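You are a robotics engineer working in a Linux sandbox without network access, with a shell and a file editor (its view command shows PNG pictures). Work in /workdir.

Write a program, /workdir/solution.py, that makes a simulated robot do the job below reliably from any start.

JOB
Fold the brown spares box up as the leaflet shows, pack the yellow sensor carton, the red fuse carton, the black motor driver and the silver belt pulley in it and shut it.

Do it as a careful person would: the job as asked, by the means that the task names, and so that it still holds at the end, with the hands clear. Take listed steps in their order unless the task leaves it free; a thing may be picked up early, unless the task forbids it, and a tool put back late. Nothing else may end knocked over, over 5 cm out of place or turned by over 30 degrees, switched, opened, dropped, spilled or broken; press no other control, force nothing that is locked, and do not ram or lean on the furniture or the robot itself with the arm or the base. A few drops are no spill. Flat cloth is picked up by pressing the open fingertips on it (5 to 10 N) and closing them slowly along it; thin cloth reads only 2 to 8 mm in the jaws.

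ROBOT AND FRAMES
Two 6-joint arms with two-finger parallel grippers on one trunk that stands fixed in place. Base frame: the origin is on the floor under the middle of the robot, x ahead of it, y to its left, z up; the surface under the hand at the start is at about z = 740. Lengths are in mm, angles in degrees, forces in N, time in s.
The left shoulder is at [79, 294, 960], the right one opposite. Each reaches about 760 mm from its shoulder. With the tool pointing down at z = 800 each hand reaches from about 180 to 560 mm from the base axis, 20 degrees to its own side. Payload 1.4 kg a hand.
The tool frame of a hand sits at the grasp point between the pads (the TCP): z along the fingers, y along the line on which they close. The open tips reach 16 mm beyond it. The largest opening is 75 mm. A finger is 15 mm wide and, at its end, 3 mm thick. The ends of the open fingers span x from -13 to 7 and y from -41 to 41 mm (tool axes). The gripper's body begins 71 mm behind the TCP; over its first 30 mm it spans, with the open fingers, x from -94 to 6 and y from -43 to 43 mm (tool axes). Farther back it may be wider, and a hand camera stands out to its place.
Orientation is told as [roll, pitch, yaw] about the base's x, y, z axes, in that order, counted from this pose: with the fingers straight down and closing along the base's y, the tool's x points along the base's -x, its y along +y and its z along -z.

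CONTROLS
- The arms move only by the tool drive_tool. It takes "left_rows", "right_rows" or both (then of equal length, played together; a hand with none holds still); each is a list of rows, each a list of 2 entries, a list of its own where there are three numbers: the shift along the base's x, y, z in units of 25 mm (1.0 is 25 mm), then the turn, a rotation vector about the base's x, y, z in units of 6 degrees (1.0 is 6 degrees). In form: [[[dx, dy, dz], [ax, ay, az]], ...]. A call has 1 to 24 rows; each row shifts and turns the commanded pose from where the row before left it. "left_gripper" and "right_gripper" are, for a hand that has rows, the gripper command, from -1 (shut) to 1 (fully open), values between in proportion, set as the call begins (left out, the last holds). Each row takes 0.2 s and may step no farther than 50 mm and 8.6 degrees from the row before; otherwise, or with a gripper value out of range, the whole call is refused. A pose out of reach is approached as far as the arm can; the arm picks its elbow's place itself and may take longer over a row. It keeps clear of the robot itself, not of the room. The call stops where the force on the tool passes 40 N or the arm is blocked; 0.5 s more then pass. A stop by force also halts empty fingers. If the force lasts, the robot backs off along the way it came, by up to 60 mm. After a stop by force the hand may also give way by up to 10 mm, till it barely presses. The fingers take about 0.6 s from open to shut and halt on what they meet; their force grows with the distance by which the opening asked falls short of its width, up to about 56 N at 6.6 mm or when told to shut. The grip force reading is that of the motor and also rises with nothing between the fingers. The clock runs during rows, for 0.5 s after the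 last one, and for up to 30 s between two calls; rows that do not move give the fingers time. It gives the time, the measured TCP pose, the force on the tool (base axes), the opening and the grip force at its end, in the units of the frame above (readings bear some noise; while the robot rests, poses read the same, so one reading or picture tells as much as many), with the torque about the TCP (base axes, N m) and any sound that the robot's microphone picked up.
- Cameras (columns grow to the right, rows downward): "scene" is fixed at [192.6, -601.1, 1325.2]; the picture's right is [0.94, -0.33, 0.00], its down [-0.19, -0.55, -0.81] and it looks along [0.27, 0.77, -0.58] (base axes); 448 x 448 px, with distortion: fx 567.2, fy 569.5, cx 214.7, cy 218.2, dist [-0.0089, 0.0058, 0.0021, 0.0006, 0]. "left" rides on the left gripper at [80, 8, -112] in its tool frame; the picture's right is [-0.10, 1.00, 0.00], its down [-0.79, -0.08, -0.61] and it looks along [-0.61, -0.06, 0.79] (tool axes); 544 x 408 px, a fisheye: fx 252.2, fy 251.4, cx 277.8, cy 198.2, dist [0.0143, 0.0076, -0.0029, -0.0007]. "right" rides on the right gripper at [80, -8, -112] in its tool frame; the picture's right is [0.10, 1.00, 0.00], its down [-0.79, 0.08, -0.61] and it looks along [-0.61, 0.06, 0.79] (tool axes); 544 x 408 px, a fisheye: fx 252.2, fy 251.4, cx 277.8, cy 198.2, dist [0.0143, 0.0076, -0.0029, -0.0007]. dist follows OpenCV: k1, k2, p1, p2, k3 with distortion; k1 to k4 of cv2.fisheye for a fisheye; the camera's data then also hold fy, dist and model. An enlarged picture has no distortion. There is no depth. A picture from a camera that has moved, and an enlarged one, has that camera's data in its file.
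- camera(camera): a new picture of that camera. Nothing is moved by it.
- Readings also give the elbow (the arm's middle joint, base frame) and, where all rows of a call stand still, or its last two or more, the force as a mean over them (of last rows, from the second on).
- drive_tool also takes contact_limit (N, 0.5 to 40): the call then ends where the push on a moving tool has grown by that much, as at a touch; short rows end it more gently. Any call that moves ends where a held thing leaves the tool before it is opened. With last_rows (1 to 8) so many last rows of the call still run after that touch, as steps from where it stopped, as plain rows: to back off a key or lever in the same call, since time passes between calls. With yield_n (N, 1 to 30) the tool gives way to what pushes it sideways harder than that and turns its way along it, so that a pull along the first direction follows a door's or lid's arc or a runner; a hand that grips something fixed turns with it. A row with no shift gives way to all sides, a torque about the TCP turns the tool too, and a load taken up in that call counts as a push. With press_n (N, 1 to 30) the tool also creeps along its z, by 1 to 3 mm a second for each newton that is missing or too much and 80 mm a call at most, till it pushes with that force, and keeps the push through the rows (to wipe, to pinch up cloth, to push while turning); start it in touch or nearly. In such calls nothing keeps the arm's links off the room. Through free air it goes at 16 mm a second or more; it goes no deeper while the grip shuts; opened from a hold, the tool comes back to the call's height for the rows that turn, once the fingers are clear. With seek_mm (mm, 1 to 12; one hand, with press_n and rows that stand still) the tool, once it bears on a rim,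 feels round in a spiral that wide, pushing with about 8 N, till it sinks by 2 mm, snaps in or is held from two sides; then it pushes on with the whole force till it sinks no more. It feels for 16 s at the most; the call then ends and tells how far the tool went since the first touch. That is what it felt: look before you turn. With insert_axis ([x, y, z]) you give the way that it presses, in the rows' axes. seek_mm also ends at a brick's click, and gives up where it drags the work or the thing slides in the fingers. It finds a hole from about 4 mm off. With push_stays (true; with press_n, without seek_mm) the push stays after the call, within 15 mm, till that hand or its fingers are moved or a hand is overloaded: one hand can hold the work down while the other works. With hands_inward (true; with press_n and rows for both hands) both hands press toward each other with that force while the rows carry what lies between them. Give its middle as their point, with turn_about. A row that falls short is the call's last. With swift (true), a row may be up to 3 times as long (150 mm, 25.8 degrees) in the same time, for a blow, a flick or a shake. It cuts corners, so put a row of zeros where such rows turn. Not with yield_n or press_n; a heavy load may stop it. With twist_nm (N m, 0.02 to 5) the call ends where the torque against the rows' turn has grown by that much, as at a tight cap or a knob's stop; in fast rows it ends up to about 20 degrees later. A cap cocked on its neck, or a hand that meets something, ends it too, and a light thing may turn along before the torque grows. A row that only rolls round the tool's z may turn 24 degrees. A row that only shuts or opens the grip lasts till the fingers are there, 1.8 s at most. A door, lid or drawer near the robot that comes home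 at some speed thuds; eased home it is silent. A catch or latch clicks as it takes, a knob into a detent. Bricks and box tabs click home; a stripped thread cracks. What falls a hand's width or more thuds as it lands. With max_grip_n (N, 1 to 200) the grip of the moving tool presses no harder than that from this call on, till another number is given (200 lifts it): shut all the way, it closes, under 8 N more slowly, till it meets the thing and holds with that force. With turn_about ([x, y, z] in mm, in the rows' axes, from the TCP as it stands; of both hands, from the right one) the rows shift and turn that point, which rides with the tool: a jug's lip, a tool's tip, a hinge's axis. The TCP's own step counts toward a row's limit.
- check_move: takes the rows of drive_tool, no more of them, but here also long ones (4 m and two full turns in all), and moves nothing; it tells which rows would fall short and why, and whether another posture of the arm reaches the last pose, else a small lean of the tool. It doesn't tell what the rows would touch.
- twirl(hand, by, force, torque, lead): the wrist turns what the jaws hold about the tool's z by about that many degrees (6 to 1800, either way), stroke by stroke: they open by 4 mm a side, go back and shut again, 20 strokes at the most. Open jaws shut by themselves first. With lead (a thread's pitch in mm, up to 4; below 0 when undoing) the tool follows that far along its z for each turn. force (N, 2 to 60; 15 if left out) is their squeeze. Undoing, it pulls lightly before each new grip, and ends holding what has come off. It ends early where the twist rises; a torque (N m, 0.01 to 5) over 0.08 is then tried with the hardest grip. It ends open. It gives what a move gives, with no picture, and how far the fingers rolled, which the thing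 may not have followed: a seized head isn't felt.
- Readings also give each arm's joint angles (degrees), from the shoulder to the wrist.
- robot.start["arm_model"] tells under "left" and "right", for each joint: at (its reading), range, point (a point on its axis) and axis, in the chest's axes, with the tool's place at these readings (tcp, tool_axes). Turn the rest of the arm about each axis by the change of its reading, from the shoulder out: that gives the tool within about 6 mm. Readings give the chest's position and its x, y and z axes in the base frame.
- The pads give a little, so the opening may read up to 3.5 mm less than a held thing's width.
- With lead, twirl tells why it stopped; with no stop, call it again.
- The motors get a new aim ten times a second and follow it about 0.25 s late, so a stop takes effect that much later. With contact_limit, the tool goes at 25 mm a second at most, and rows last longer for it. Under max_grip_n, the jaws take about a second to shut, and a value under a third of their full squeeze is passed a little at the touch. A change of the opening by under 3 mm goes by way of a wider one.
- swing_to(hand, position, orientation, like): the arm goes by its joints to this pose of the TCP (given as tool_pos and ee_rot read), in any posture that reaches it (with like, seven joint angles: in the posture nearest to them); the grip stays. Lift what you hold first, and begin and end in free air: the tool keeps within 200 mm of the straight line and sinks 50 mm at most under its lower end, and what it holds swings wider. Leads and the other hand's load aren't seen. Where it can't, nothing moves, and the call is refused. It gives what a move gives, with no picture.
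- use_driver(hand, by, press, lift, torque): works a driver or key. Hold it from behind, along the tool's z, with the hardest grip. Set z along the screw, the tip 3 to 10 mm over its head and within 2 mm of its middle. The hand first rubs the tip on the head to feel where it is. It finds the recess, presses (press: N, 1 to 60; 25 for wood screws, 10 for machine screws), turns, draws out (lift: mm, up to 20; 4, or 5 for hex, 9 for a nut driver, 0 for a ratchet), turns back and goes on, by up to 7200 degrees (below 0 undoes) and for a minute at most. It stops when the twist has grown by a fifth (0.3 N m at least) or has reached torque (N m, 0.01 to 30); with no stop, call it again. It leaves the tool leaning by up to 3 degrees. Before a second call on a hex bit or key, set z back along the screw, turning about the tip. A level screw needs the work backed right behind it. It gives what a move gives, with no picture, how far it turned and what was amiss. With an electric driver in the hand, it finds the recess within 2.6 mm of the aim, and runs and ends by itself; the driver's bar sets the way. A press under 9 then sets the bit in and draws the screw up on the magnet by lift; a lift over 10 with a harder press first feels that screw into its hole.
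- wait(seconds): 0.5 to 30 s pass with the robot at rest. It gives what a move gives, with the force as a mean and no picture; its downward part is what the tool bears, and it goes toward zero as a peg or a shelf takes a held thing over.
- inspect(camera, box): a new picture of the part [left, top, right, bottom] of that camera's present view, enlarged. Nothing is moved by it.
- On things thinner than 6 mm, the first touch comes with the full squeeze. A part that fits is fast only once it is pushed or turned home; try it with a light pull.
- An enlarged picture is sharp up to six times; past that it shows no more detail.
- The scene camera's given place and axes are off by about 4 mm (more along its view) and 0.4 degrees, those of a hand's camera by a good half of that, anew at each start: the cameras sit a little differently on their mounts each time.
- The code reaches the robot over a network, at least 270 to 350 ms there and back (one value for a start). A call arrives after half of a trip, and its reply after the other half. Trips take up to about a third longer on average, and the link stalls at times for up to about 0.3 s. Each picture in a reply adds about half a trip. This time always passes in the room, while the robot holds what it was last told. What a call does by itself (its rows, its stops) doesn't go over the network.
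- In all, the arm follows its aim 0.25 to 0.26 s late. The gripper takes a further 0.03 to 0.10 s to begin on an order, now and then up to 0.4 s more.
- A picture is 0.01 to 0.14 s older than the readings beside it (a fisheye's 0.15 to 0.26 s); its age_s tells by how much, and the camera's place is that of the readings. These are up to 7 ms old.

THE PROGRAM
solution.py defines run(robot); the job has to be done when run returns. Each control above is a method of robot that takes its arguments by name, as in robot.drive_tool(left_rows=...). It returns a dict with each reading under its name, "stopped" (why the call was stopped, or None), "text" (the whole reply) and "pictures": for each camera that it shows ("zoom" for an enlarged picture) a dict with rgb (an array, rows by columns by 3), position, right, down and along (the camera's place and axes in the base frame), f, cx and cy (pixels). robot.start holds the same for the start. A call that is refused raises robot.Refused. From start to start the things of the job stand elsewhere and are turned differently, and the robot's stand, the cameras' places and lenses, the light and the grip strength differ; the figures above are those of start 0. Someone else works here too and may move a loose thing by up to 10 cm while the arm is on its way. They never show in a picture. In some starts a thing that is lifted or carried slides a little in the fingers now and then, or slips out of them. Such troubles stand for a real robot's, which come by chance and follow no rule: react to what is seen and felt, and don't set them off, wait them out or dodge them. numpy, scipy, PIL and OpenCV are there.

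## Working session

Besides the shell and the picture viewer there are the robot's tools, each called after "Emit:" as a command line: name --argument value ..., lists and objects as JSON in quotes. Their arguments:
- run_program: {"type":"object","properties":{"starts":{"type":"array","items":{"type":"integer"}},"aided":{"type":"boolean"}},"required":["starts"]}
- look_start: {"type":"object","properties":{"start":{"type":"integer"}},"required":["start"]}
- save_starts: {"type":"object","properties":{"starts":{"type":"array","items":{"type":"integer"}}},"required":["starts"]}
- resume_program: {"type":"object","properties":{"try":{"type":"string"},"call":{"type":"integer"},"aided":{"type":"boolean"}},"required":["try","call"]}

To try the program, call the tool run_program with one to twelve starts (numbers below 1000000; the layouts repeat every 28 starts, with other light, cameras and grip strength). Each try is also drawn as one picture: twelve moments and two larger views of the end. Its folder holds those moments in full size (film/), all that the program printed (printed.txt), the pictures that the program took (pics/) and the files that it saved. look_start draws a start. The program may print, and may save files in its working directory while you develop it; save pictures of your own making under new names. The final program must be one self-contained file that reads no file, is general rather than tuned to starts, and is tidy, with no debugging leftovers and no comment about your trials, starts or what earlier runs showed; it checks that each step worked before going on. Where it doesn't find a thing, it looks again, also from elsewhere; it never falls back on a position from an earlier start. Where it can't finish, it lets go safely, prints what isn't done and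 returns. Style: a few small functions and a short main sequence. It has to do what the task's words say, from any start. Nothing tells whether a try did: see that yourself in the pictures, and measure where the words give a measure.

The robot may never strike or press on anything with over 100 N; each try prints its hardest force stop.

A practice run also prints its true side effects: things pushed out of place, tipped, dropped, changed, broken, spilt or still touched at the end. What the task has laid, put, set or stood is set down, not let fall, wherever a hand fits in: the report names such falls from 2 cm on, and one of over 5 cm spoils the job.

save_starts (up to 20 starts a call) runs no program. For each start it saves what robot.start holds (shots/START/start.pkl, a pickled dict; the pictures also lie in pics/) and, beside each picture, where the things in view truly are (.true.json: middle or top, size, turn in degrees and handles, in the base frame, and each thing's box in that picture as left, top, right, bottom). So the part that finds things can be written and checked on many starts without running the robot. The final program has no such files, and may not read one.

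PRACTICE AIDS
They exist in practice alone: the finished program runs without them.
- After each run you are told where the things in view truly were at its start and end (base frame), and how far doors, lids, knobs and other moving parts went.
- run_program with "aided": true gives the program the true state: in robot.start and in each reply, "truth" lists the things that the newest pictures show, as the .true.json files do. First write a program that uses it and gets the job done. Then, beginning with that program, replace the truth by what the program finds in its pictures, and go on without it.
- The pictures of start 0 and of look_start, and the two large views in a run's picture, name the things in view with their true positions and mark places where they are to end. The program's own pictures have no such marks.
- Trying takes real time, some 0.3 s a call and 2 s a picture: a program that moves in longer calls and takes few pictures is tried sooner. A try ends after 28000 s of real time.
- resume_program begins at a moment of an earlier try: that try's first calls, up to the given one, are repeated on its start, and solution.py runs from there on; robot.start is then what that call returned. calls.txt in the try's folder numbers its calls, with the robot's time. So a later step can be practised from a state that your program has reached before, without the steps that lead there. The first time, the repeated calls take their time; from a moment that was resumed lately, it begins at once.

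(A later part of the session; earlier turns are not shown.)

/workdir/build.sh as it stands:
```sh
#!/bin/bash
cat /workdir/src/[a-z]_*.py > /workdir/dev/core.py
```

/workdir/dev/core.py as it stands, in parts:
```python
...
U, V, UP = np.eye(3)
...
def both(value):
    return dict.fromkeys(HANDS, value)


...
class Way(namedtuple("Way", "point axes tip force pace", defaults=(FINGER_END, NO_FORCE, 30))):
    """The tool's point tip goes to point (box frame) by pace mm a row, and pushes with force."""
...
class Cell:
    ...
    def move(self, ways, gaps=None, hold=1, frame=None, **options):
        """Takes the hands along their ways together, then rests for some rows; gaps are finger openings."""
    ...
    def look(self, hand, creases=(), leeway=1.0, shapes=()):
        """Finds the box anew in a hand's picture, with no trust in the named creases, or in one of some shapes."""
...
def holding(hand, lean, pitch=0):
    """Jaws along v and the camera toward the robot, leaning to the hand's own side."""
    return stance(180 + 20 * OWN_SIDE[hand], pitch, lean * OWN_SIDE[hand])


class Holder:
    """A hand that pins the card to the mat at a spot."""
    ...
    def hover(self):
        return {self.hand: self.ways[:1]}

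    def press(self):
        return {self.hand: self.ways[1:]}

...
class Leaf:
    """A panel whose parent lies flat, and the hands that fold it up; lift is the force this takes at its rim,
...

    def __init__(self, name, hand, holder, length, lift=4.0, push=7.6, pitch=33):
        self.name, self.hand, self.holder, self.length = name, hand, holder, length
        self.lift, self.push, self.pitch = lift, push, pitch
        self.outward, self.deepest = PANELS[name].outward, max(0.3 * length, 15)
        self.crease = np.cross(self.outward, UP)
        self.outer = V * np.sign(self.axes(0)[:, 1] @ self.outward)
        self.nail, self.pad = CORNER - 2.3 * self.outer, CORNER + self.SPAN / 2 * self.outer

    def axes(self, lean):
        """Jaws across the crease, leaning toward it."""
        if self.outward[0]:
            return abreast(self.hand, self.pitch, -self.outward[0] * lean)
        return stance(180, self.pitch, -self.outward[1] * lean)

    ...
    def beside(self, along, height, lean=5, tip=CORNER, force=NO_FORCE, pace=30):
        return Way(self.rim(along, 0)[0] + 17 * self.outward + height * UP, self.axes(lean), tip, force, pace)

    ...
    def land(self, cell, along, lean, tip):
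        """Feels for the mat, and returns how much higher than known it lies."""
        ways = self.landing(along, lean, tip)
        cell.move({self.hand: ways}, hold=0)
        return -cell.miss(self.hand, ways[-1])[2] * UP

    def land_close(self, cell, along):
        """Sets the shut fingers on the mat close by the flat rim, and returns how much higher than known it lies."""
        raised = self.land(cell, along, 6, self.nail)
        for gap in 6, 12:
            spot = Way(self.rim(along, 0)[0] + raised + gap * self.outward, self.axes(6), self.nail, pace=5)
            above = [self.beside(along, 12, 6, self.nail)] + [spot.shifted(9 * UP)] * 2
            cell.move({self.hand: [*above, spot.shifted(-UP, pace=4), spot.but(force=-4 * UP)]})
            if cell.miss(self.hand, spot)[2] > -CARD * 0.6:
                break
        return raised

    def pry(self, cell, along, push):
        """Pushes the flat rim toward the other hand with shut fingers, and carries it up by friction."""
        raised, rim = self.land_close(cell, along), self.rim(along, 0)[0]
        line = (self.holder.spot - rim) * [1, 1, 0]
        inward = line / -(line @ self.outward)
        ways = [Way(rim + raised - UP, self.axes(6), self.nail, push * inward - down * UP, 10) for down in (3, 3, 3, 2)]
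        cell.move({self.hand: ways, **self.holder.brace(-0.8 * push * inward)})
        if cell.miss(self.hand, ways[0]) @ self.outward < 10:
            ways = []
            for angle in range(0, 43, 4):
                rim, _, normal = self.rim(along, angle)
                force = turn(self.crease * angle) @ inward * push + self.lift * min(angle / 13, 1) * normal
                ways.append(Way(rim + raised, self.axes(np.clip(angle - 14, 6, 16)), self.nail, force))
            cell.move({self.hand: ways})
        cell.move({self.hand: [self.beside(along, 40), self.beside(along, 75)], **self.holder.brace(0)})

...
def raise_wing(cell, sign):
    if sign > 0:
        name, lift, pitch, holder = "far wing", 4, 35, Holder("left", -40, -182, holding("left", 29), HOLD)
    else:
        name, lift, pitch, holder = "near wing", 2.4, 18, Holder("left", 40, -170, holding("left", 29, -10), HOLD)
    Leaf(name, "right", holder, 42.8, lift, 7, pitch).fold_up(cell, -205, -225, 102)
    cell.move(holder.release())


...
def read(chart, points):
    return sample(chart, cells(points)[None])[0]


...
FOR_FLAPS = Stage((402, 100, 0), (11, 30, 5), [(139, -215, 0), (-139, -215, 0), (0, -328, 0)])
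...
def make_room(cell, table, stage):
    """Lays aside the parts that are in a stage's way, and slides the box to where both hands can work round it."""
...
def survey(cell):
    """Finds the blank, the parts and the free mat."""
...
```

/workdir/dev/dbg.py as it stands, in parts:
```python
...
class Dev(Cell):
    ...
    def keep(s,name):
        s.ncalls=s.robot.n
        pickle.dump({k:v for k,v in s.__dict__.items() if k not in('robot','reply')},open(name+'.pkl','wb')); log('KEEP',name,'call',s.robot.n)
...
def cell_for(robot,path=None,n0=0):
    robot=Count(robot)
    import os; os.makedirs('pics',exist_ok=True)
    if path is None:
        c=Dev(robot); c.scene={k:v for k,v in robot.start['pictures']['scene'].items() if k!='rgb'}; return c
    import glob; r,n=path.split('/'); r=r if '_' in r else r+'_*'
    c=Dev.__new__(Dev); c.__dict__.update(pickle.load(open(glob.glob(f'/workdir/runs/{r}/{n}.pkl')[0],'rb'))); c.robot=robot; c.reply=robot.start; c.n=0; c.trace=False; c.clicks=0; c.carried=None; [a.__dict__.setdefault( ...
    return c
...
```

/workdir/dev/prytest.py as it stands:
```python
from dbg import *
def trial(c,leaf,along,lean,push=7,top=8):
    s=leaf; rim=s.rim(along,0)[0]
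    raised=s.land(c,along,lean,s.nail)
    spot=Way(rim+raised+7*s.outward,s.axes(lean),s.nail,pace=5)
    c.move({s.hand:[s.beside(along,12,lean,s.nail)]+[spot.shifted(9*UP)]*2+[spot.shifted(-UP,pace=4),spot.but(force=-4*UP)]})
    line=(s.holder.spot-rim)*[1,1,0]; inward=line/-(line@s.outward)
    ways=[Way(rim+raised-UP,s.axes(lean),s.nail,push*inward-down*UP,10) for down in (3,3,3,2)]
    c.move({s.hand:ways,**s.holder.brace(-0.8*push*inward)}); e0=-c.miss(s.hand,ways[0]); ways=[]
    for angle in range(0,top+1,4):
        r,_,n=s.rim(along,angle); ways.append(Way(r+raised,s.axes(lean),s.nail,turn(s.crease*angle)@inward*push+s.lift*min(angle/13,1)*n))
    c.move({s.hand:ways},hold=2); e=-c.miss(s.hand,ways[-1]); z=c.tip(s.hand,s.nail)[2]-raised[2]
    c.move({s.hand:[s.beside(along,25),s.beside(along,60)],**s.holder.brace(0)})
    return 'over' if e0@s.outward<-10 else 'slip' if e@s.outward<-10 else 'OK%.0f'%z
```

Emit:
resume_program --try "112_start47" --call 22 --aided true

```text
start 47: the program ran to its end; ended at 308 s after 191 calls; force stops 0; side effects: spares box lid is still touched; picture: runs/113_start47/film.png
truly, at the start (base frame, mm): brown spares box middle [415.0, 81.0, 741.0], turned 174.0 degrees; yellow sensor carton middle [625.0, 171.0, 750.0], turned 166.0 degrees; brown spares box inside top [415.0, 79.0, 743.0], turned 174.0 degrees; red fuse carton middle [631.0, 46.0, 750.0], turned -90.0 degrees; black motor driver middle [611.0, -39.0, 749.0], turned -137.0 degrees; silver belt pulley middle [569.0, -193.0, 750.0], turned 176.0 degrees; brown spares box right side middle [306.0, 93.0, 741.0], turned to -0.0 degrees (shut 90.0, open 0.0); brown spares box right front ear middle [318.0, 194.0, 741.0],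 turned to -0.0 degrees (shut 90.0, open 0.0); brown spares box right back ear middle [296.0, -9.0, 741.0], turned to 0.0 degrees (shut 90.0, open 0.0); brown spares box front wall middle [427.0, 182.0, 741.0], turned to -0.0 degrees (shut 90.0, open 0.0); brown spares box right lid wing middle [295.0, -110.0, 741.0], turned to 0.0 degrees (shut 90.0, open 0.0); brown spares box wall top middle [430.0, 211.0, 741.0], turned to -0.0 degrees (shut 90.0, open 0.0); brown spares box back wall middle [404.0, -21.0, 741.0], turned to -0.0 degrees (shut 90.0, open 0.0); brown spares box inner wall middle [433.0, 239.0, 741.0], turned to -0.0 degrees (shut 90.0, open 0.0); brown spares box lid middle [394.0, -117.0, 741.0], turned to 0.0 degrees (shut 90.0, open 0.0); brown spares box lid flap middle [384.0, -209.0, 741.0], turned to 0.0 degrees (shut 90.0, open 0.0)
truly, at the end (base frame, mm): brown spares box middle [413.0, 100.0, 742.0], turned 177.0 degrees; yellow sensor carton middle [625.0, 171.0, 750.0], turned 166.0 degrees; brown spares box inside top [413.0, 98.0, 743.0], turned 177.0 degrees; red fuse carton middle [631.0, 46.0, 750.0], turned -90.0 degrees; black motor driver middle [611.0, -39.0, 749.0], turned -137.0 degrees; silver belt pulley middle [569.0, -193.0, 750.0], turned 176.0 degrees; brown spares box lid middle [405.0, -99.0, 741.0], turned to 0.1 degrees (shut 90.0, open 0.0); brown spares box left lid wing middle [503.0, -107.0, 742.0], turned to 0.5 degrees (shut 90.0, open 0.0); brown spares box back wall middle [409.0, -2.0, 741.0], turned to -0.1 degrees (shut 90.0, open 0.0); brown spares box right lid wing middle [306.0, -98.0, 742.0], turned to 0.4 degrees (shut 90.0, open 0.0); brown spares box left back ear middle [518.0, -6.0, 741.0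], turned to 0.0 degrees (shut 90.0, open 0.0); brown spares box right back ear middle [300.0, 3.0, 742.0], turned to -0.0 degrees (shut 90.0, open 0.0); brown spares box lid flap middle [401.0, -191.0, 742.0], turned to 0.2 degrees (shut 90.0, open 0.0); brown spares box left side middle [523.0, 95.0, 741.0], turned to 0.0 degrees (shut 90.0, open 0.0); brown spares box right side middle [304.0, 105.0, 742.0], turned to -0.0 degrees (shut 90.0, open 0.0); brown spares box front wall middle [418.0, 202.0, 742.0], turned to 0.0 degrees (shut 90.0, open 0.0)
truly, parts that move: brown spares box right side turns from 90 (shut) to 0 (open) degrees: -0 at the start, -0 to -0 on the way, -0 at the end; brown spares box right front ear turns from 90 (shut) to 0 (open) degrees: -0 at the start, -0 to -0 on the way, 0 at the end; brown spares box right back ear turns from 90 (shut) to 0 (open) degrees: 0 at the start, 0 to 0 on the way, -0 at the end; brown spares box front wall turns from 90 (shut) to 0 (open) degrees: -0 at the start, -0 to -0 on the way, 0 at the end; brown spares box right lid wing turns from 90 (shut) to 0 (open) degrees: 0 at the start, -0.1 to 6.7 on the way, 0.4 at the end; brown spares box wall top turns from 90 (shut) to 0 (open) degrees: -0 at the start, -0.1 to -0 on the way, -0.1 at the end; brown spares box back wall turns from 90 (shut) to 0 (open) degrees: -0 at the start, -0.2 to -0 on the way, -0.1 at the end; brown spares box inner wall turns from 90 (shut) to 0 (open) degrees: -0 at the start, -0 to 0.1 on the way, 0.1 at the end
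18 6:OK4 -3:OK3 2:OK4 10:OK4 14:OK5 19:OK4
27 6:OK4 -3:OK4 2:OK5 10:OK4 14:OK5 19:OK5
8 6:OK5 -3:OK5 2:OK5 10:OK5 14:OK4 19:OK6
```

```bash
cd /workdir && cat > solution.py <<'E'
import sys; sys.path.insert(0,'/workdir/dev')
from prytest import *
def run(robot):
    c=cell_for(robot,'112_start47/w'); holder=Holder("left", 40, -170, holding("left", 29, -10), HOLD); c.obstacle=lambda p:None
    leaf=Leaf('near wing','right',holder,42.8,4,7,18)
    c.move({'right':[leaf.beside(-205,75)],**holder.hover()},both(0)); c.look('left',leeway=3); c.move(holder.press())
    for pitch in 18,29:
        leaf.pitch=pitch; out=[]
        for k,lean in enumerate((6,-8,-1,13,20)):
            if k%3==0: c.look('right',leeway=6)
            try: out.append('%d:%s'%(lean,trial(c,leaf,-205,lean,7,16)))
            except Trouble as e: out.append('%d:%s'%(lean,e))
        print(pitch,*out)
E
```

```text
(no output)
```

Emit:
resume_program --try "112_start47" --call 22 --aided true

```text
start 47: the program ran to its end; ended at 175 s after 57 calls; force stops 0; side effects: spares box lid is still touched; picture: runs/114_start47/film.png
truly, at the start (base frame, mm): brown spares box middle [415.0, 81.0, 741.0], turned 174.0 degrees; yellow sensor carton middle [625.0, 171.0, 750.0], turned 166.0 degrees; brown spares box inside top [415.0, 79.0, 743.0], turned 174.0 degrees; red fuse carton middle [631.0, 46.0, 750.0], turned -90.0 degrees; black motor driver middle [611.0, -39.0, 749.0], turned -137.0 degrees; silver belt pulley middle [569.0, -193.0, 750.0], turned 176.0 degrees; brown spares box right side middle [306.0, 93.0, 741.0], turned to -0.0 degrees (shut 90.0, open 0.0); brown spares box right front ear middle [318.0, 194.0, 741.0], turned to -0.0 degrees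 (shut 90.0, open 0.0); brown spares box right back ear middle [296.0, -9.0, 741.0], turned to 0.0 degrees (shut 90.0, open 0.0); brown spares box front wall middle [427.0, 182.0, 741.0], turned to -0.0 degrees (shut 90.0, open 0.0); brown spares box right lid wing middle [295.0, -110.0, 741.0], turned to 0.0 degrees (shut 90.0, open 0.0); brown spares box wall top middle [430.0, 211.0, 741.0], turned to -0.0 degrees (shut 90.0, open 0.0); brown spares box back wall middle [404.0, -21.0, 741.0], turned to -0.0 degrees (shut 90.0, open 0.0); brown spares box inner wall middle [433.0, 239.0, 741.0], turned to -0.0 degrees (shut 90.0, open 0.0); brown spares box lid middle [394.0, -117.0, 741.0], turned to 0.0 degrees (shut 90.0, open 0.0); brown spares box lid flap middle [384.0, -209.0, 741.0], turned to 0.0 degrees (shut 90.0, open 0.0)
truly, at the end (base frame, mm): brown spares box middle [410.0, 100.0, 742.0], turned 178.0 degrees; yellow sensor carton middle [625.0, 171.0, 750.0], turned 166.0 degrees; brown spares box inside top [409.0, 99.0, 743.0], turned 178.0 degrees; red fuse carton middle [631.0, 46.0, 750.0], turned -90.0 degrees; black motor driver middle [611.0, -39.0, 749.0], turned -137.0 degrees; silver belt pulley middle [569.0, -193.0, 750.0], turned 176.0 degrees; brown spares box lid middle [402.0, -99.0, 741.0], turned to 0.1 degrees (shut 90.0, open 0.0); brown spares box left lid wing middle [501.0, -106.0, 742.0], turned to 0.4 degrees (shut 90.0, open 0.0); brown spares box back wall middle [406.0, -2.0, 741.0], turned to -0.1 degrees (shut 90.0, open 0.0); brown spares box right lid wing middle [303.0, -98.0, 741.0], turned to -0.0 degrees (shut 90.0, open 0.0); brown spares box left back ear middle [515.0, -5.0, 742.0], turned to 0.0 degrees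 (shut 90.0, open 0.0); brown spares box right back ear middle [296.0, 3.0, 742.0], turned to -0.0 degrees (shut 90.0, open 0.0); brown spares box lid flap middle [399.0, -191.0, 742.0], turned to 0.2 degrees (shut 90.0, open 0.0); brown spares box left side middle [519.0, 96.0, 742.0], turned to 0.1 degrees (shut 90.0, open 0.0); brown spares box right side middle [300.0, 104.0, 742.0], turned to 0.0 degrees (shut 90.0, open 0.0); brown spares box front wall middle [413.0, 202.0, 742.0], turned to 0.0 degrees (shut 90.0, open 0.0)
truly, parts that move: brown spares box right side turns from 90 (shut) to 0 (open) degrees: -0 at the start, -0 to -0 on the way, 0 at the end; brown spares box right front ear turns from 90 (shut) to 0 (open) degrees: -0 at the start, -0 to -0 on the way, 0 at the end; brown spares box right back ear turns from 90 (shut) to 0 (open) degrees: 0 at the start, 0 to 0 on the way, -0 at the end; brown spares box front wall turns from 90 (shut) to 0 (open) degrees: -0 at the start, -0 to -0 on the way, 0 at the end; brown spares box right lid wing turns from 90 (shut) to 0 (open) degrees: 0 at the start, -0.1 to 12.1 on the way, -0 at the end; brown spares box wall top turns from 90 (shut) to 0 (open) degrees: -0 at the start, -0.1 to -0 on the way, -0.1 at the end; brown spares box back wall turns from 90 (shut) to 0 (open) degrees: -0 at the start, -0.1 to -0 on the way, -0.1 at the end; brown spares box inner wall turns from 90 (shut) to 0 (open) degrees: -0 at the start, -0 to 0.1 on the way, 0.1 at the end
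18 6:OK10 -8:slip -1:OK9 13:OK10 20:OK9
29 6:OK9 -8:slip -1:slip 13:OK8 20:OK8
```

```bash
cd /workdir; grep "NG=\|r(-12[01],-205,[0-9]" runs/114*/log.txt | cut -c1-100
```

```text
t49 r(-121,-205,9)e(0,-4,-2) b0.9 NG=12
t52 r(-139,-205,60)e(6,-1,-1) l(40,-170,3)e(-1,-7,8) b1.0 NG=0
t62 r(-121,-205,11)e(65,39,39) b-0.0 
t76 r(-121,-205,10)e(2,-3,-3) b0.9 NG=12
t79 r(-139,-205,60)e(3,1,-1) l(40,-170,3)e(0,-7,8) b1.0 NG=-0
t90 r(-121,-205,9)e(-1,-3,-2) b0.9 NG=11
t93 r(-139,-205,60)e(0,2,2) l(40,-170,3)e(-3,-6,8) b1.0 NG=0
t104 r(-121,-205,9)e(-1,-4,-3) b0.9 NG=10
t106 r(-139,-205,60)e(2,3,2) l(40,-170,3)e(-4,-5,7) b1.0 NG=0
t118 r(-121,-205,9)e(-1,-4,-3) b0.9 NG=12
t120 r(-139,-205,60)e(3,-1,-1) l(40,-170,3)e(-2,-8,8) b1.0 NG=-0
t131 r(-121,-205,10)e(69,38,47) b-0.0 
t144 r(-121,-205,10)e(72,37,43) b0.0 
t158 r(-121,-205,10)e(-1,-4,-4) b0.9 NG=11
t161 r(-139,-205,60)e(2,2,0) l(40,-170,3)e(-3,-5,8) b1.0 NG=-0
t172 r(-121,-205,9)e(-2,-4,-4) b0.9 NG=9
t174 r(-139,-205,60)e(-1,2,1) l(40,-170,3)e(-3,-6,8) b1.0 NG=-0
```

```bash
cd /workdir && python3 - <<'E'
p='src/e_fold.py'; s=open(p).read()
s=s.replace('name, lift, pitch, holder = "far wing", 4, 35','name, pitch, lean, holder = "far wing", 35, 6').replace('name, lift, pitch, holder = "near wing", 2.4, 18','name, pitch, lean, holder = "near wing", 18, 14').replace('42.8, lift, 7, pitch)','42.8, push=7, pitch=pitch, lean=lean)')
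s=s.replace('''lift=4.0, push=7.6, pitch=33):''','''lift=4.0, push=7.6, pitch=33, lean=6):''').replace("self.lift, self.push, self.pitch = lift, push, pitch","self.lift, self.push, self.pitch, self.lean = lift, push, pitch, lean")
s=s.replace("self.land(cell, along, 6, self.nail)","self.land(cell, along, self.lean, self.nail)").replace("self.beside(along, 12, 6, self.nail)","self.beside(along, 12, self.lean, self.nail)")
s=s.replace('''        ways = [Way(rim + raised - UP, self.axes(6), self.nail, push * inward - down * UP, 10) for down in (3, 3, 3, 2)]
''','''        ways = [Way(rim + raised - UP, self.axes(self.lean), self.nail, push * inward - down * UP, 10)
                for down in (3, 3, 3, 2)]
''').replace("self.axes(6)","self.axes(self.lean)").replace("self.axes(np.clip(angle - 14, 6, 16))","self.axes(self.lean + np.clip(angle - 20, 0, 10))")
open(p,'w').write(s)
E
./build.sh; awk 'length>120' dev/core.py; cat > solution.py <<'E'
import sys; sys.path.insert(0,'/workdir/dev')
from dbg import *
def run(robot):
    c=cell_for(robot); t=survey(c); make_room(c,t,FOR_FLAPS); c.keep('w')
    Leaf.lead=lambda *a: sys.exit()
    with suppress(SystemExit,Trouble): raise_wing(c,-1)
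E
```

```text
(no output)
```

Emit:
run_program --starts '[19,47,75]' --aided true

```text
start 19: the program ran to its end; ended at 56 s after 41 calls; force stops 0; side effects: spares box lid is still touched; picture: runs/115_start19/film.png
truly, at the start (base frame, mm): brown spares box middle [416.0, 80.0, 741.0], turned 174.0 degrees; yellow sensor carton middle [625.0, 171.0, 750.0], turned 166.0 degrees; brown spares box inside top [415.0, 79.0, 743.0], turned 174.0 degrees; red fuse carton middle [631.0, 46.0, 750.0], turned -90.0 degrees; black motor driver middle [611.0, -39.0, 749.0], turned -137.0 degrees; silver belt pulley middle [569.0, -194.0, 750.0], turned 176.0 degrees; brown spares box right front ear middle [318.0, 194.0, 741.0], turned to -0.0 degrees (shut 90.0, open 0.0); brown spares box front wall middle [427.0, 182.0, 741.0], turned to -0.0 degrees (shut 90.0, open 0.0); brown spares box wall top middle [430.0, 211.0, 741.0], turned to -0.0 degrees (shut 90.0, open 0.0); brown spares box inner wall middle [433.0, 239.0, 741.0], turned to -0.0 degrees (shut 90.0, open 0.0); brown spares box right side middle [306.0, 92.0, 741.0], turned to -0.0 degrees (shut 90.0, open 0.0); brown spares box right lid wing middle [295.0, -110.0, 741.0], turned to 0.0 degrees (shut 90.0, open 0.0); brown spares box lid middle [394.0, -118.0, 741.0], turned to 0.0 degrees (shut 90.0, open 0.0); brown spares box lid flap middle [384.0, -209.0, 741.0], turned to 0.0 degrees (shut 90.0, open 0.0); brown spares box right back ear middle [296.0, -9.0, 741.0], turned to 0.0 degrees (shut 90.0, open 0.0); brown spares box back wall middle [404.0, -21.0, 741.0], turned to -0.0 degrees (shut 90.0, open 0.0)
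truly, at the end (base frame, mm): brown spares box middle [405.0, 102.0, 742.0], turned 178.0 degrees; yellow sensor carton middle [625.0, 171.0, 750.0], turned 166.0 degrees; brown spares box inside top [405.0, 101.0, 743.0], turned 178.0 degrees; red fuse carton middle [631.0, 46.0, 750.0], turned -90.0 degrees; black motor driver middle [611.0, -39.0, 749.0], turned -137.0 degrees; silver belt pulley middle [569.0, -194.0, 750.0], turned 176.0 degrees; brown spares box lid middle [399.0, -97.0, 741.0], turned to 0.1 degrees (shut 90.0, open 0.0); brown spares box left lid wing middle [498.0, -103.0, 742.0], turned to 0.3 degrees (shut 90.0, open 0.0); brown spares box back wall middle [402.0, 0.0, 741.0], turned to -0.1 degrees (shut 90.0, open 0.0); brown spares box left back ear middle [511.0, -3.0, 742.0], turned to 0.0 degrees (shut 90.0, open 0.0); brown spares box right lid wing middle [300.0, -97.0, 744.0], turned to 8.7 degrees (shut 90.0, open 0.0); brown spares box lid flap middle [396.0, -189.0, 742.0], turned to 0.4 degrees (shut 90.0, open 0.0); brown spares box right back ear middle [292.0, 4.0, 742.0], turned to 0.0 degrees (shut 90.0, open 0.0); brown spares box left side middle [514.0, 99.0, 742.0], turned to 0.0 degrees (shut 90.0, open 0.0); brown spares box right side middle [295.0, 105.0, 742.0], turned to 0.0 degrees (shut 90.0, open 0.0); brown spares box front wall middle [408.0, 205.0, 742.0], turned to 0.0 degrees (shut 90.0, open 0.0)
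truly, parts that move: brown spares box right front ear turns from 90 (shut) to 0 (open) degrees: -0 at the start, -0 to -0 on the way, 0 at the end; brown spares box front wall turns from 90 (shut) to 0 (open) degrees: -0 at the start, -0 to -0 on the way, 0 at the end; brown spares box wall top turns from 90 (shut) to 0 (open) degrees: -0 at the start, -0.1 to -0 on the way, -0.1 at the end; brown spares box inner wall turns from 90 (shut) to 0 (open) degrees: -0 at the start, -0 to 0.1 on the way, 0.1 at the end; brown spares box right side turns from 90 (shut) to 0 (open) degrees: -0 at the start, -0 to -0 on the way, 0 at the end; brown spares box right lid wing turns from 90 (shut) to 0 (open) degrees: 0 at the start, 0 to 8.7 on the way, 8.7 at the end; brown spares box lid turns from 90 (shut) to 0 (open) degrees: 0 at the start, 0 to 0.1 on the way, 0.1 at the end; brown spares box lid flap turns from 90 (shut) to 0 (open) degrees: 0 at the start, 0 to 0.4 on the way, 0.4 at the end

start 47: the program ran to its end; ended at 59 s after 41 calls; force stops 0; side effects: spares box lid is still touched; picture: runs/115_start47/film.png
truly, at the start (base frame, mm): brown spares box middle [415.0, 81.0, 741.0], turned 174.0 degrees; yellow sensor carton middle [625.0, 171.0, 750.0], turned 166.0 degrees; brown spares box inside top [415.0, 79.0, 743.0], turned 174.0 degrees; red fuse carton middle [631.0, 46.0, 750.0], turned -90.0 degrees; black motor driver middle [611.0, -39.0, 749.0], turned -137.0 degrees; silver belt pulley middle [569.0, -193.0, 750.0], turned 176.0 degrees; brown spares box right side middle [306.0, 93.0, 741.0], turned to -0.0 degrees (shut 90.0, open 0.0); brown spares box right front ear middle [318.0, 194.0, 741.0],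 turned to -0.0 degrees (shut 90.0, open 0.0); brown spares box right back ear middle [296.0, -9.0, 741.0], turned to 0.0 degrees (shut 90.0, open 0.0); brown spares box front wall middle [427.0, 182.0, 741.0], turned to -0.0 degrees (shut 90.0, open 0.0); brown spares box right lid wing middle [295.0, -110.0, 741.0], turned to 0.0 degrees (shut 90.0, open 0.0); brown spares box wall top middle [430.0, 211.0, 741.0], turned to -0.0 degrees (shut 90.0, open 0.0); brown spares box back wall middle [404.0, -21.0, 741.0], turned to -0.0 degrees (shut 90.0, open 0.0); brown spares box inner wall middle [433.0, 239.0, 741.0], turned to -0.0 degrees (shut 90.0, open 0.0); brown spares box lid middle [394.0, -117.0, 741.0], turned to 0.0 degrees (shut 90.0, open 0.0); brown spares box lid flap middle [384.0, -209.0, 741.0], turned to 0.0 degrees (shut 90.0, open 0.0)
truly, at the end (base frame, mm): brown spares box middle [404.0, 99.0, 742.0], turned 178.0 degrees; yellow sensor carton middle [625.0, 171.0, 750.0], turned 166.0 degrees; brown spares box inside top [404.0, 97.0, 743.0], turned 178.0 degrees; red fuse carton middle [631.0, 46.0, 750.0], turned -90.0 degrees; black motor driver middle [611.0, -39.0, 749.0], turned -137.0 degrees; silver belt pulley middle [569.0, -193.0, 750.0], turned 176.0 degrees; brown spares box lid middle [398.0, -100.0, 741.0], turned to 0.1 degrees (shut 90.0, open 0.0); brown spares box left lid wing middle [497.0, -106.0, 742.0], turned to 0.3 degrees (shut 90.0, open 0.0); brown spares box back wall middle [401.0, -3.0, 741.0], turned to -0.1 degrees (shut 90.0, open 0.0); brown spares box left back ear middle [511.0, -6.0, 742.0], turned to 0.0 degrees (shut 90.0, open 0.0); brown spares box right lid wing middle [299.0, -100.0, 744.0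], turned to 8.5 degrees (shut 90.0, open 0.0); brown spares box lid flap middle [395.0, -192.0, 741.0], turned to 0.1 degrees (shut 90.0, open 0.0); brown spares box right back ear middle [292.0, 1.0, 742.0], turned to 0.0 degrees (shut 90.0, open 0.0); brown spares box left side middle [514.0, 96.0, 742.0], turned to 0.0 degrees (shut 90.0, open 0.0); brown spares box right side middle [295.0, 103.0, 742.0], turned to 0.1 degrees (shut 90.0, open 0.0); brown spares box front wall middle [408.0, 201.0, 742.0], turned to 0.0 degrees (shut 90.0, open 0.0)
truly, parts that move: brown spares box right side turns from 90 (shut) to 0 (open) degrees: -0 at the start, -0 to 0.1 on the way, 0.1 at the end; brown spares box right front ear turns from 90 (shut) to 0 (open) degrees: -0 at the start, -0 to -0 on the way, 0 at the end; brown spares box right back ear turns from 90 (shut) to 0 (open) degrees: 0 at the start, 0 to 0 on the way, 0 at the end; brown spares box front wall turns from 90 (shut) to 0 (open) degrees: -0 at the start, -0 to -0 on the way, 0 at the end; brown spares box right lid wing turns from 90 (shut) to 0 (open) degrees: 0 at the start, 0 to 8.5 on the way, 8.5 at the end; brown spares box wall top turns from 90 (shut) to 0 (open) degrees: -0 at the start, -0.1 to -0 on the way, -0.1 at the end; brown spares box back wall turns from 90 (shut) to 0 (open) degrees: -0 at the start, -0.1 to -0 on the way, -0.1 at the end; brown spares box inner wall turns from 90 (shut) to 0 (open) degrees: -0 at the start, -0 to 0.1 on the way, 0.1 at the end

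start 75: the program ran to its end; ended at 56 s after 41 calls; force stops 0; side effects: spares box lid is still touched; picture: runs/115_start75/film.png
truly, at the start (base frame, mm): brown spares box middle [416.0, 80.0, 741.0], turned 174.0 degrees; yellow sensor carton middle [625.0, 171.0, 750.0], turned 166.0 degrees; brown spares box inside top [415.0, 79.0, 743.0], turned 174.0 degrees; red fuse carton middle [631.0, 46.0, 750.0], turned -90.0 degrees; black motor driver middle [611.0, -39.0, 749.0], turned -137.0 degrees; silver belt pulley middle [569.0, -194.0, 750.0], turned 176.0 degrees; brown spares box right side middle [306.0, 92.0, 741.0], turned to -0.0 degrees (shut 90.0, open 0.0); brown spares box right front ear middle [318.0, 194.0, 741.0], turned to -0.0 degrees (shut 90.0, open 0.0); brown spares box front wall middle [427.0, 182.0, 741.0], turned to -0.0 degrees (shut 90.0, open 0.0); brown spares box right back ear middle [296.0, -9.0, 741.0], turned to 0.0 degrees (shut 90.0, open 0.0); brown spares box wall top middle [430.0, 211.0, 741.0], turned to -0.0 degrees (shut 90.0, open 0.0); brown spares box right lid wing middle [295.0, -110.0, 741.0], turned to 0.0 degrees (shut 90.0, open 0.0); brown spares box inner wall middle [433.0, 239.0, 741.0], turned to -0.0 degrees (shut 90.0, open 0.0); brown spares box back wall middle [404.0, -21.0, 741.0], turned to -0.0 degrees (shut 90.0, open 0.0); brown spares box lid middle [394.0, -118.0, 741.0], turned to 0.0 degrees (shut 90.0, open 0.0); brown spares box lid flap middle [384.0, -209.0, 741.0], turned to 0.0 degrees (shut 90.0, open 0.0)
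truly, at the end (base frame, mm): brown spares box middle [405.0, 104.0, 742.0], turned 179.0 degrees; yellow sensor carton middle [625.0, 171.0, 750.0], turned 166.0 degrees; brown spares box inside top [405.0, 102.0, 743.0], turned 179.0 degrees; red fuse carton middle [631.0, 46.0, 750.0], turned -90.0 degrees; black motor driver middle [611.0, -39.0, 749.0], turned -137.0 degrees; silver belt pulley middle [569.0, -194.0, 750.0], turned 176.0 degrees; brown spares box lid middle [402.0, -95.0, 741.0], turned to 0.1 degrees (shut 90.0, open 0.0); brown spares box left lid wing middle [501.0, -100.0, 742.0], turned to 0.3 degrees (shut 90.0, open 0.0); brown spares box back wall middle [404.0, 2.0, 741.0], turned to -0.1 degrees (shut 90.0, open 0.0); brown spares box left back ear middle [513.0, 1.0, 742.0], turned to 0.1 degrees (shut 90.0, open 0.0); brown spares box right lid wing middle [303.0, -97.0, 745.0], turned to 9.0 degrees (shut 90.0, open 0.0); brown spares box lid flap middle [401.0, -188.0, 742.0], turned to 0.5 degrees (shut 90.0, open 0.0); brown spares box right back ear middle [294.0, 4.0, 742.0], turned to 0.2 degrees (shut 90.0, open 0.0); brown spares box left side middle [515.0, 102.0, 742.0], turned to 0.0 degrees (shut 90.0, open 0.0); brown spares box right side middle [295.0, 106.0, 742.0], turned to 0.0 degrees (shut 90.0, open 0.0); brown spares box front wall middle [407.0, 206.0, 742.0], turned to 0.0 degrees (shut 90.0, open 0.0)
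truly, parts that move: brown spares box right side turns from 90 (shut) to 0 (open) degrees: -0 at the start, -0 to -0 on the way, 0 at the end; brown spares box right front ear turns from 90 (shut) to 0 (open) degrees: -0 at the start, -0 to -0 on the way, 0 at the end; brown spares box front wall turns from 90 (shut) to 0 (open) degrees: -0 at the start, -0 to -0 on the way, 0 at the end; brown spares box right back ear turns from 90 (shut) to 0 (open) degrees: 0 at the start, 0 to 0.2 on the way, 0.2 at the end; brown spares box wall top turns from 90 (shut) to 0 (open) degrees: -0 at the start, -0.1 to -0 on the way, -0.1 at the end; brown spares box right lid wing turns from 90 (shut) to 0 (open) degrees: 0 at the start, 0 to 9 on the way, 9 at the end; brown spares box inner wall turns from 90 (shut) to 0 (open) degrees: -0 at the start, -0 to 0.1 on the way, 0.1 at the end; brown spares box back wall turns from 90 (shut) to 0 (open) degrees: -0 at the start, -0.1 to -0 on the way, -0.1 at the end
```

```bash
cd /workdir; for d in runs/115*; do echo == $d; grep -A1 "OBST\|r(-113,-205" $d/log.txt; done
```

```text
== runs/115_start19
t51 r(-113,-205,24)e(54,10,-6) b0.2 NG=9
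t54 r(-139,-205,75)e(1,1,0) l(40,-170,3)e(-1,-4,7) b1.0 
== runs/115_start47
t54 r(-113,-205,25)e(47,5,-6) b0.3 NG=8
t57 r(-139,-205,75)e(1,0,0) l(40,-170,3)e(0,-6,7) b1.0 
== runs/115_start75
t51 r(-113,-205,24)e(49,7,-6) b0.3 NG=9
t54 r(-139,-205,75)e(2,1,-1) l(40,-170,3)e(-2,-5,7) b1.0 
```

```bash
cd /workdir && ls && wc -l src/*.py dev/core.py && cat build.sh
```

```text
bak
build.sh
dev
lf
lg
ll
lq
mont.py
pics
runs
shots
sm
solution.py
src
start0
tmp
   134 src/a_geometry.py
   114 src/b_camera.py
   157 src/c_arm.py
   323 src/d_cell.py
   417 src/e_fold.py
   363 src/f_parts.py
   125 src/g_lid.py
   211 src/h_main.py
  1844 dev/core.py
  3688 total
#!/bin/bash
cat /workdir/src/[a-z]_*.py > /workdir/dev/core.py
```

```bash
cd /workdir && cat src/a_geometry.py src/b_camera.py
```

```text
"""Folds the spares box as its leaflet shows, packs the four parts in it and shuts it.

Lengths are in mm, angles in degrees, forces in N.  The box frame has its origin on the mat under
the middle of the box's floor, u toward the far side wall, v toward the front wall and z up.
"""
import re
from collections import namedtuple
from contextlib import suppress
from copy import copy
from itertools import product

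import cv2
import numpy as np

RAD = np.pi / 180
TABLE = 740.0
CARD = 3.0
WALL = 54   # height of the folded box
HANDS = ("left", "right")
OTHER = {"left": "right", "right": "left"}
OWN_SIDE = {"left": 1, "right": -1}
U, V, UP = np.eye(3)
DOWNWARD = np.diag([-1.0, 1.0, -1.0])


class Trouble(Exception):
    """A step did not go as planned."""


def both(value):
    return dict.fromkeys(HANDS, value)


def turn(vector):
    """Rotation matrix of a rotation vector."""
    return cv2.Rodrigues(np.asarray(vector, float) * RAD)[0]


def turn_of(matrix):
    """Rotation vector of a rotation matrix."""
    return cv2.Rodrigues(matrix)[0].ravel() / RAD


def unit(vector):
    return vector / (np.linalg.norm(vector, axis=-1, keepdims=True) + 1e-12)


def skew(vector):
    return np.cross(np.eye(3), vector)


def stance(azimuth, pitch=0.0, roll=0.0):
    """Tool axes with the camera toward azimuth, leaning that way by pitch and to its right by roll."""
    return turn(UP * azimuth) @ turn(U * roll) @ turn(V * pitch) @ np.diag([1.0, -1.0, -1.0])


# ---------------------------------------------------------------------------- the blank

Panel = namedtuple("Panel", "parent hinge outward outline")


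def blank_panels():
    """The panels of the flat blank, parents first; outlines run anticlockwise."""
    def symmetric(half):
        return half + [(-u, v) for u, v in half[::-1]]

    inner = [(80.8, 134.3), (77.2, 182), (64, 182), (61.5, 185), (30.5, 185), (28, 182)]
    panels = {
        "floor": Panel(None, 0, U, symmetric([(84, -76.6), (84, 76.7)])),
        "front wall": Panel("floor", 76.7, V, symmetric([(85, 76.7), (85, 127.5)])),
        "wall top": Panel("front wall", 127.5, V, symmetric([(81, 127.5), (81, 134.3)])),
        "inner wall": Panel("wall top", 134.3, V, symmetric(inner)),
        "back wall": Panel("floor", 76.6, -V, symmetric([(83.4, -127.4), (83.4, -76.6)])),
        "lid": Panel("back wall", 127.4, -V, symmetric([(79.5, -270), (79.5, -127.4)])),
        "flap": Panel("lid", 270, -V, symmetric([(62.2, -311.2), (74, -270)])),
    }
    for end, sign in (("far", 1), ("near", -1)):
        def mirrored(*points):
            return [(sign * u, v) for u, v in points][::sign]

        side = end + " side"
        panels[side] = Panel("floor", 84, sign * U, mirrored((84, -73), (134.5, -73), (134.5, 73), (84, 73)))
        panels[end + " front ear"] = Panel(
            side, 73.2, V, mirrored((87, 73.2), (132.3, 73.2), (132.3, 112), (121.7, 132), (87, 132)))
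        panels[end + " back ear"] = Panel(
            side, 73.2, -V, mirrored((87.3, -130.7), (122, -130.7), (132.3, -111), (132.3, -73.2), (87.3, -73.2)))
        panels[end + " wing"] = Panel("lid", 79, sign * U, mirrored(
            (79, -263), (121.9, -245), (121.7, -179.5), (113, -162.3), (104.6, -149.6), (95.6, -139.8),
            (87.9, -134.6), (79, -133)))
    return panels


PANELS = blank_panels()
NAMES = list(PANELS)


def lineage(name):
    return [] if name is None else [name] + lineage(PANELS[name].parent)


CARRIED_BY = np.array([[crease in lineage(name) for crease in NAMES] for name in NAMES])
HINGES = np.array([p.outward * p.hinge + UP * CARD / 2 for p in PANELS.values()])
HINGE_AXES = np.array([np.cross(p.outward, UP) for p in PANELS.values()])


def folded(angles):
    """Turn and shift that take each panel from the flat blank to its place at these crease angles."""
    turns, shifts = [np.eye(3)], [np.zeros(3)]
    for k, name in enumerate(NAMES[1:], 1):
        parent = NAMES.index(PANELS[name].parent)
        turns.append(turns[parent] @ turn(HINGE_AXES[k] * angles[k]))
        shifts.append(shifts[parent] + (turns[parent] - turns[k]) @ HINGES[k])
    return np.array(turns), np.array(shifts)


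def outline_points(step, corners):
    """Points along the panels' rims in the card's mid-plane, their outward normals and their panels."""
    points, normals, owners = [], [], []
    for k, panel in enumerate(PANELS.values()):
        ring = np.c_[panel.outline, np.full(len(panel.outline), CARD / 2)]
        for a, b in zip(ring, np.roll(ring, -1, 0)):
            length, along = np.linalg.norm(b - a), unit(b - a)
            if corners:
                places = np.arange(0, length, step)
            else:
                places = np.linspace(2.5, length - 2.5, int(length / step)) if length > 8 else []
            points += [a + along * s for s in places]
            normals += [np.cross(along, UP)] * len(places)
            owners += [k] * len(places)
    return np.array(points), np.array(normals), np.array(owners)


RIM = outline_points(4, corners=False)
CONTOUR = outline_points(16, corners=True)


# ---------------------------------------------------------------------------- pictures

MAT_HUE = np.array([-0.28, -0.15])
CARD_HUE = np.array([0.185, -0.27])
MOUNTS = {"left": (np.array([79.51, 7.66, -111.65]), turn([-28.43, -31.36, 91.76])),
          "right": (np.array([79.13, -7.76, -111.92]), turn([-30.57, -27.71, 81.09]))}


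def sample(image, pixels, mode=cv2.INTER_LINEAR):
    pixels = pixels.astype("f4")
    return cv2.remap(image, pixels[..., 0], pixels[..., 1], mode)


def peak(values, places, half_width):
    """Place and height of each row's highest peak, between samples."""
    rows, best = np.arange(len(values)), values.argmax(1)
    near = np.clip(best[:, None] + np.arange(-half_width, half_width + 1), 0, values.shape[1] - 1)
    weights = np.maximum(values[rows[:, None], near], 0) ** 2 + 1e-12
    return (places[near] * weights).sum(1) / weights.sum(1), values[rows, best]


def robust_step(slopes, gaps, scale, stiffness, pull, looseness=1.0):
    """Step that closes the gaps, outliers aside, against a spring; also the stiffness after it."""
    step = np.zeros(slopes.shape[1])
    for _ in range(5):
        weights = 1 / (scale ** 2 + (gaps - slopes @ step) ** 2) / looseness
        total = stiffness + slopes.T @ (slopes * weights[:, None])
        step = np.linalg.solve(total, slopes.T @ (weights * gaps) + stiffness @ pull)
    return step, total


class View:
    """A hand camera's picture, with its colour cast taken out by the mat's green."""

    def __init__(self, picture, cast=None):
        self.lens = picture
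        self.rgb = cv2.GaussianBlur(picture["rgb"].astype("f4"), (0, 0), 0.7) + 3
        hue = np.log(self.rgb[..., [0, 2]] / self.rgb[..., [1]])
        lit = self.rgb.max(-1) > 22
        if cast is None:
            green = lit & (np.linalg.norm(hue - MAT_HUE, axis=-1) < 0.17)
            cast = np.median(hue[green], axis=0) - MAT_HUE if green.sum() > 2000 else np.zeros(2)
        self.cast, self.hue = cast, (hue - cast).astype("f4")
        self.red = np.where(lit, self.hue[..., 0], 0).astype("f4")
        self.mat = lit & (np.linalg.norm(self.hue - MAT_HUE, axis=-1) < 0.15)
        self.card = lit & (np.linalg.norm(self.hue - CARD_HUE - [0.06, -0.08], axis=-1) < 0.22)
        self.tone = (self.card.astype("f4") - self.mat)[::2, ::2].copy()
        self.place = self.axes = None

    def pixels(self, points):
        """Where points show in the fisheye picture."""
        local = (points - self.place) @ self.axes
        off_axis = np.hypot(local[..., 0], local[..., 1]) + 1e-9
        angle = np.minimum(np.arctan2(off_axis, local[..., 2]), 1.7)
        bent = angle * np.polyval([*self.lens["dist"][::-1], 1], angle ** 2) / off_axis
        return local[..., :2] * bent[..., None] * [self.lens["f"], self.lens["fy"]] + [self.lens["cx"], self.lens["cy"]]

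    def across(self, points, normals, tangents):
        """Pixels of rim points, the rim's normals there and how far a shift of a point moves it along them."""
        pixels = self.pixels(points)
        slopes = np.stack([self.pixels(points + 0.1 * axis) - pixels for axis in np.eye(3)], -1) / 0.1
        outward = unit(np.einsum("nij,nj->ni", slopes, tangents)) @ [[0, 1], [-1, 0]]
        outward *= np.sign(np.einsum("ni,nij,nj->n", outward, slopes, normals))[:, None]
        return pixels, outward, np.einsum("ni,nij->nj", outward, slopes)

    def shape(self, points, owners):
        """Half-size mask of the outlines through these points."""
        mask = np.zeros(self.tone.shape, "u1")
        pixels = np.round(self.pixels(points) * 8).astype("i4")
        for outline in np.split(pixels, np.flatnonzero(np.diff(owners)) + 1):
            cv2.fillPoly(mask, [outline], 1, shift=4)
        return mask

    def contrast(self, pixels, outward):
        """How clear an edge of card runs near each pixel, from 0 to 1."""
        line = pixels[:, None] + outward[:, None] * np.arange(-5, 6)[:, None]
        shade, card = np.log(sample(self.rgb, line) + 1), sample(self.card.astype("f4"), line)
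        nearness = 1 - np.abs(np.arange(-4, 5)) / 12
        steps = np.linalg.norm(shade[:, 2:] - shade[:, :-2], axis=-1) * card[:, :-2] * nearness
        return np.clip(steps.max(1) / 0.15 - 0.3, 0, 1)

    def card_edges(self, pixels, outward, reach):
        """How far out from each pixel the card gives way to the mat, and whether it does."""
        steps = np.arange(-reach - 3, reach + 3.01, 0.5)
        red = sample(self.red, pixels[:, None] + outward[:, None] * steps[:, None])
        drop = (red[:, 5:-7] - red[:, 7:-5]) * ((red[:, :-12] > 0.07) & (red[:, :-12] < 0.6) & (red[:, 12:] < -0.14))
        gaps, height = peak(drop, steps[6:-6], 2)
        return gaps, height > 0.04


def camera_mount(hand, view):
    """The camera's true place and axes on the tool, from the outline of the open fingers."""
    depth = 13.5 - 6 * np.arange(10)
    outer = np.c_[np.full(10, 6.6), [40.27, 41.38, 42.43, 43.48, 44.58, 46.69, 49.17, 51.72, 54.18, 56.7], depth]
    inner = np.r_[[[4.1, 37.7, 15.5], [0.1, 37.67, 15.5], [-3.9, 37.7, 15.5]],
                  np.c_[-7.4 - 4.5 * np.arange(7), [37.83, 37.65, 37.48, 37.61, 37.75, 37.96, 38.1], depth[:7]]]
    finger = (np.r_[outer, inner, [[6.0, 38.8, 15.5]]], np.array([V] * 10 + [-V] * 10 + [U]),
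              np.r_[np.gradient(outer, axis=0), np.gradient(inner, axis=0), [V]])
    points, normals, tangents = (np.r_[part, part * [1, -1, 1]] for part in finger)
    place, axes = MOUNTS[hand]
    change = np.zeros(6)
    for reach in (12, 8, 5, 3, 2, 2):
        view.place, view.axes = place + change[:3], turn(change[3:]) @ axes
        pixels, outward, slopes = view.across(points, normals, tangents)
        steps = np.arange(-reach - 1, reach + 1.01, 0.25)
        rgb = sample(view.rgb, pixels[:, None] + outward[:, None] * steps[:, None], cv2.INTER_CUBIC)
        grey = (np.ptp(rgb[:, :-8], axis=-1) < 25) & (rgb[:, :-8].max(-1) < 110)
        brighter = rgb[:, 6:-2].max(-1) > rgb[:, 2:-6].max(-1)
        gaps, _ = peak(np.linalg.norm(rgb[:, 6:-2] - rgb[:, 2:-6], axis=-1) * brighter * (grey + 0.2), steps[4:-4], 4)
        slopes = -np.c_[slopes, np.cross(points - view.place, slopes) * RAD]
        change += robust_step(slopes, gaps, max(0.5, reach / 6), np.diag([0.25] * 3 + [16.0] * 3), -change)[0]
    return change
```

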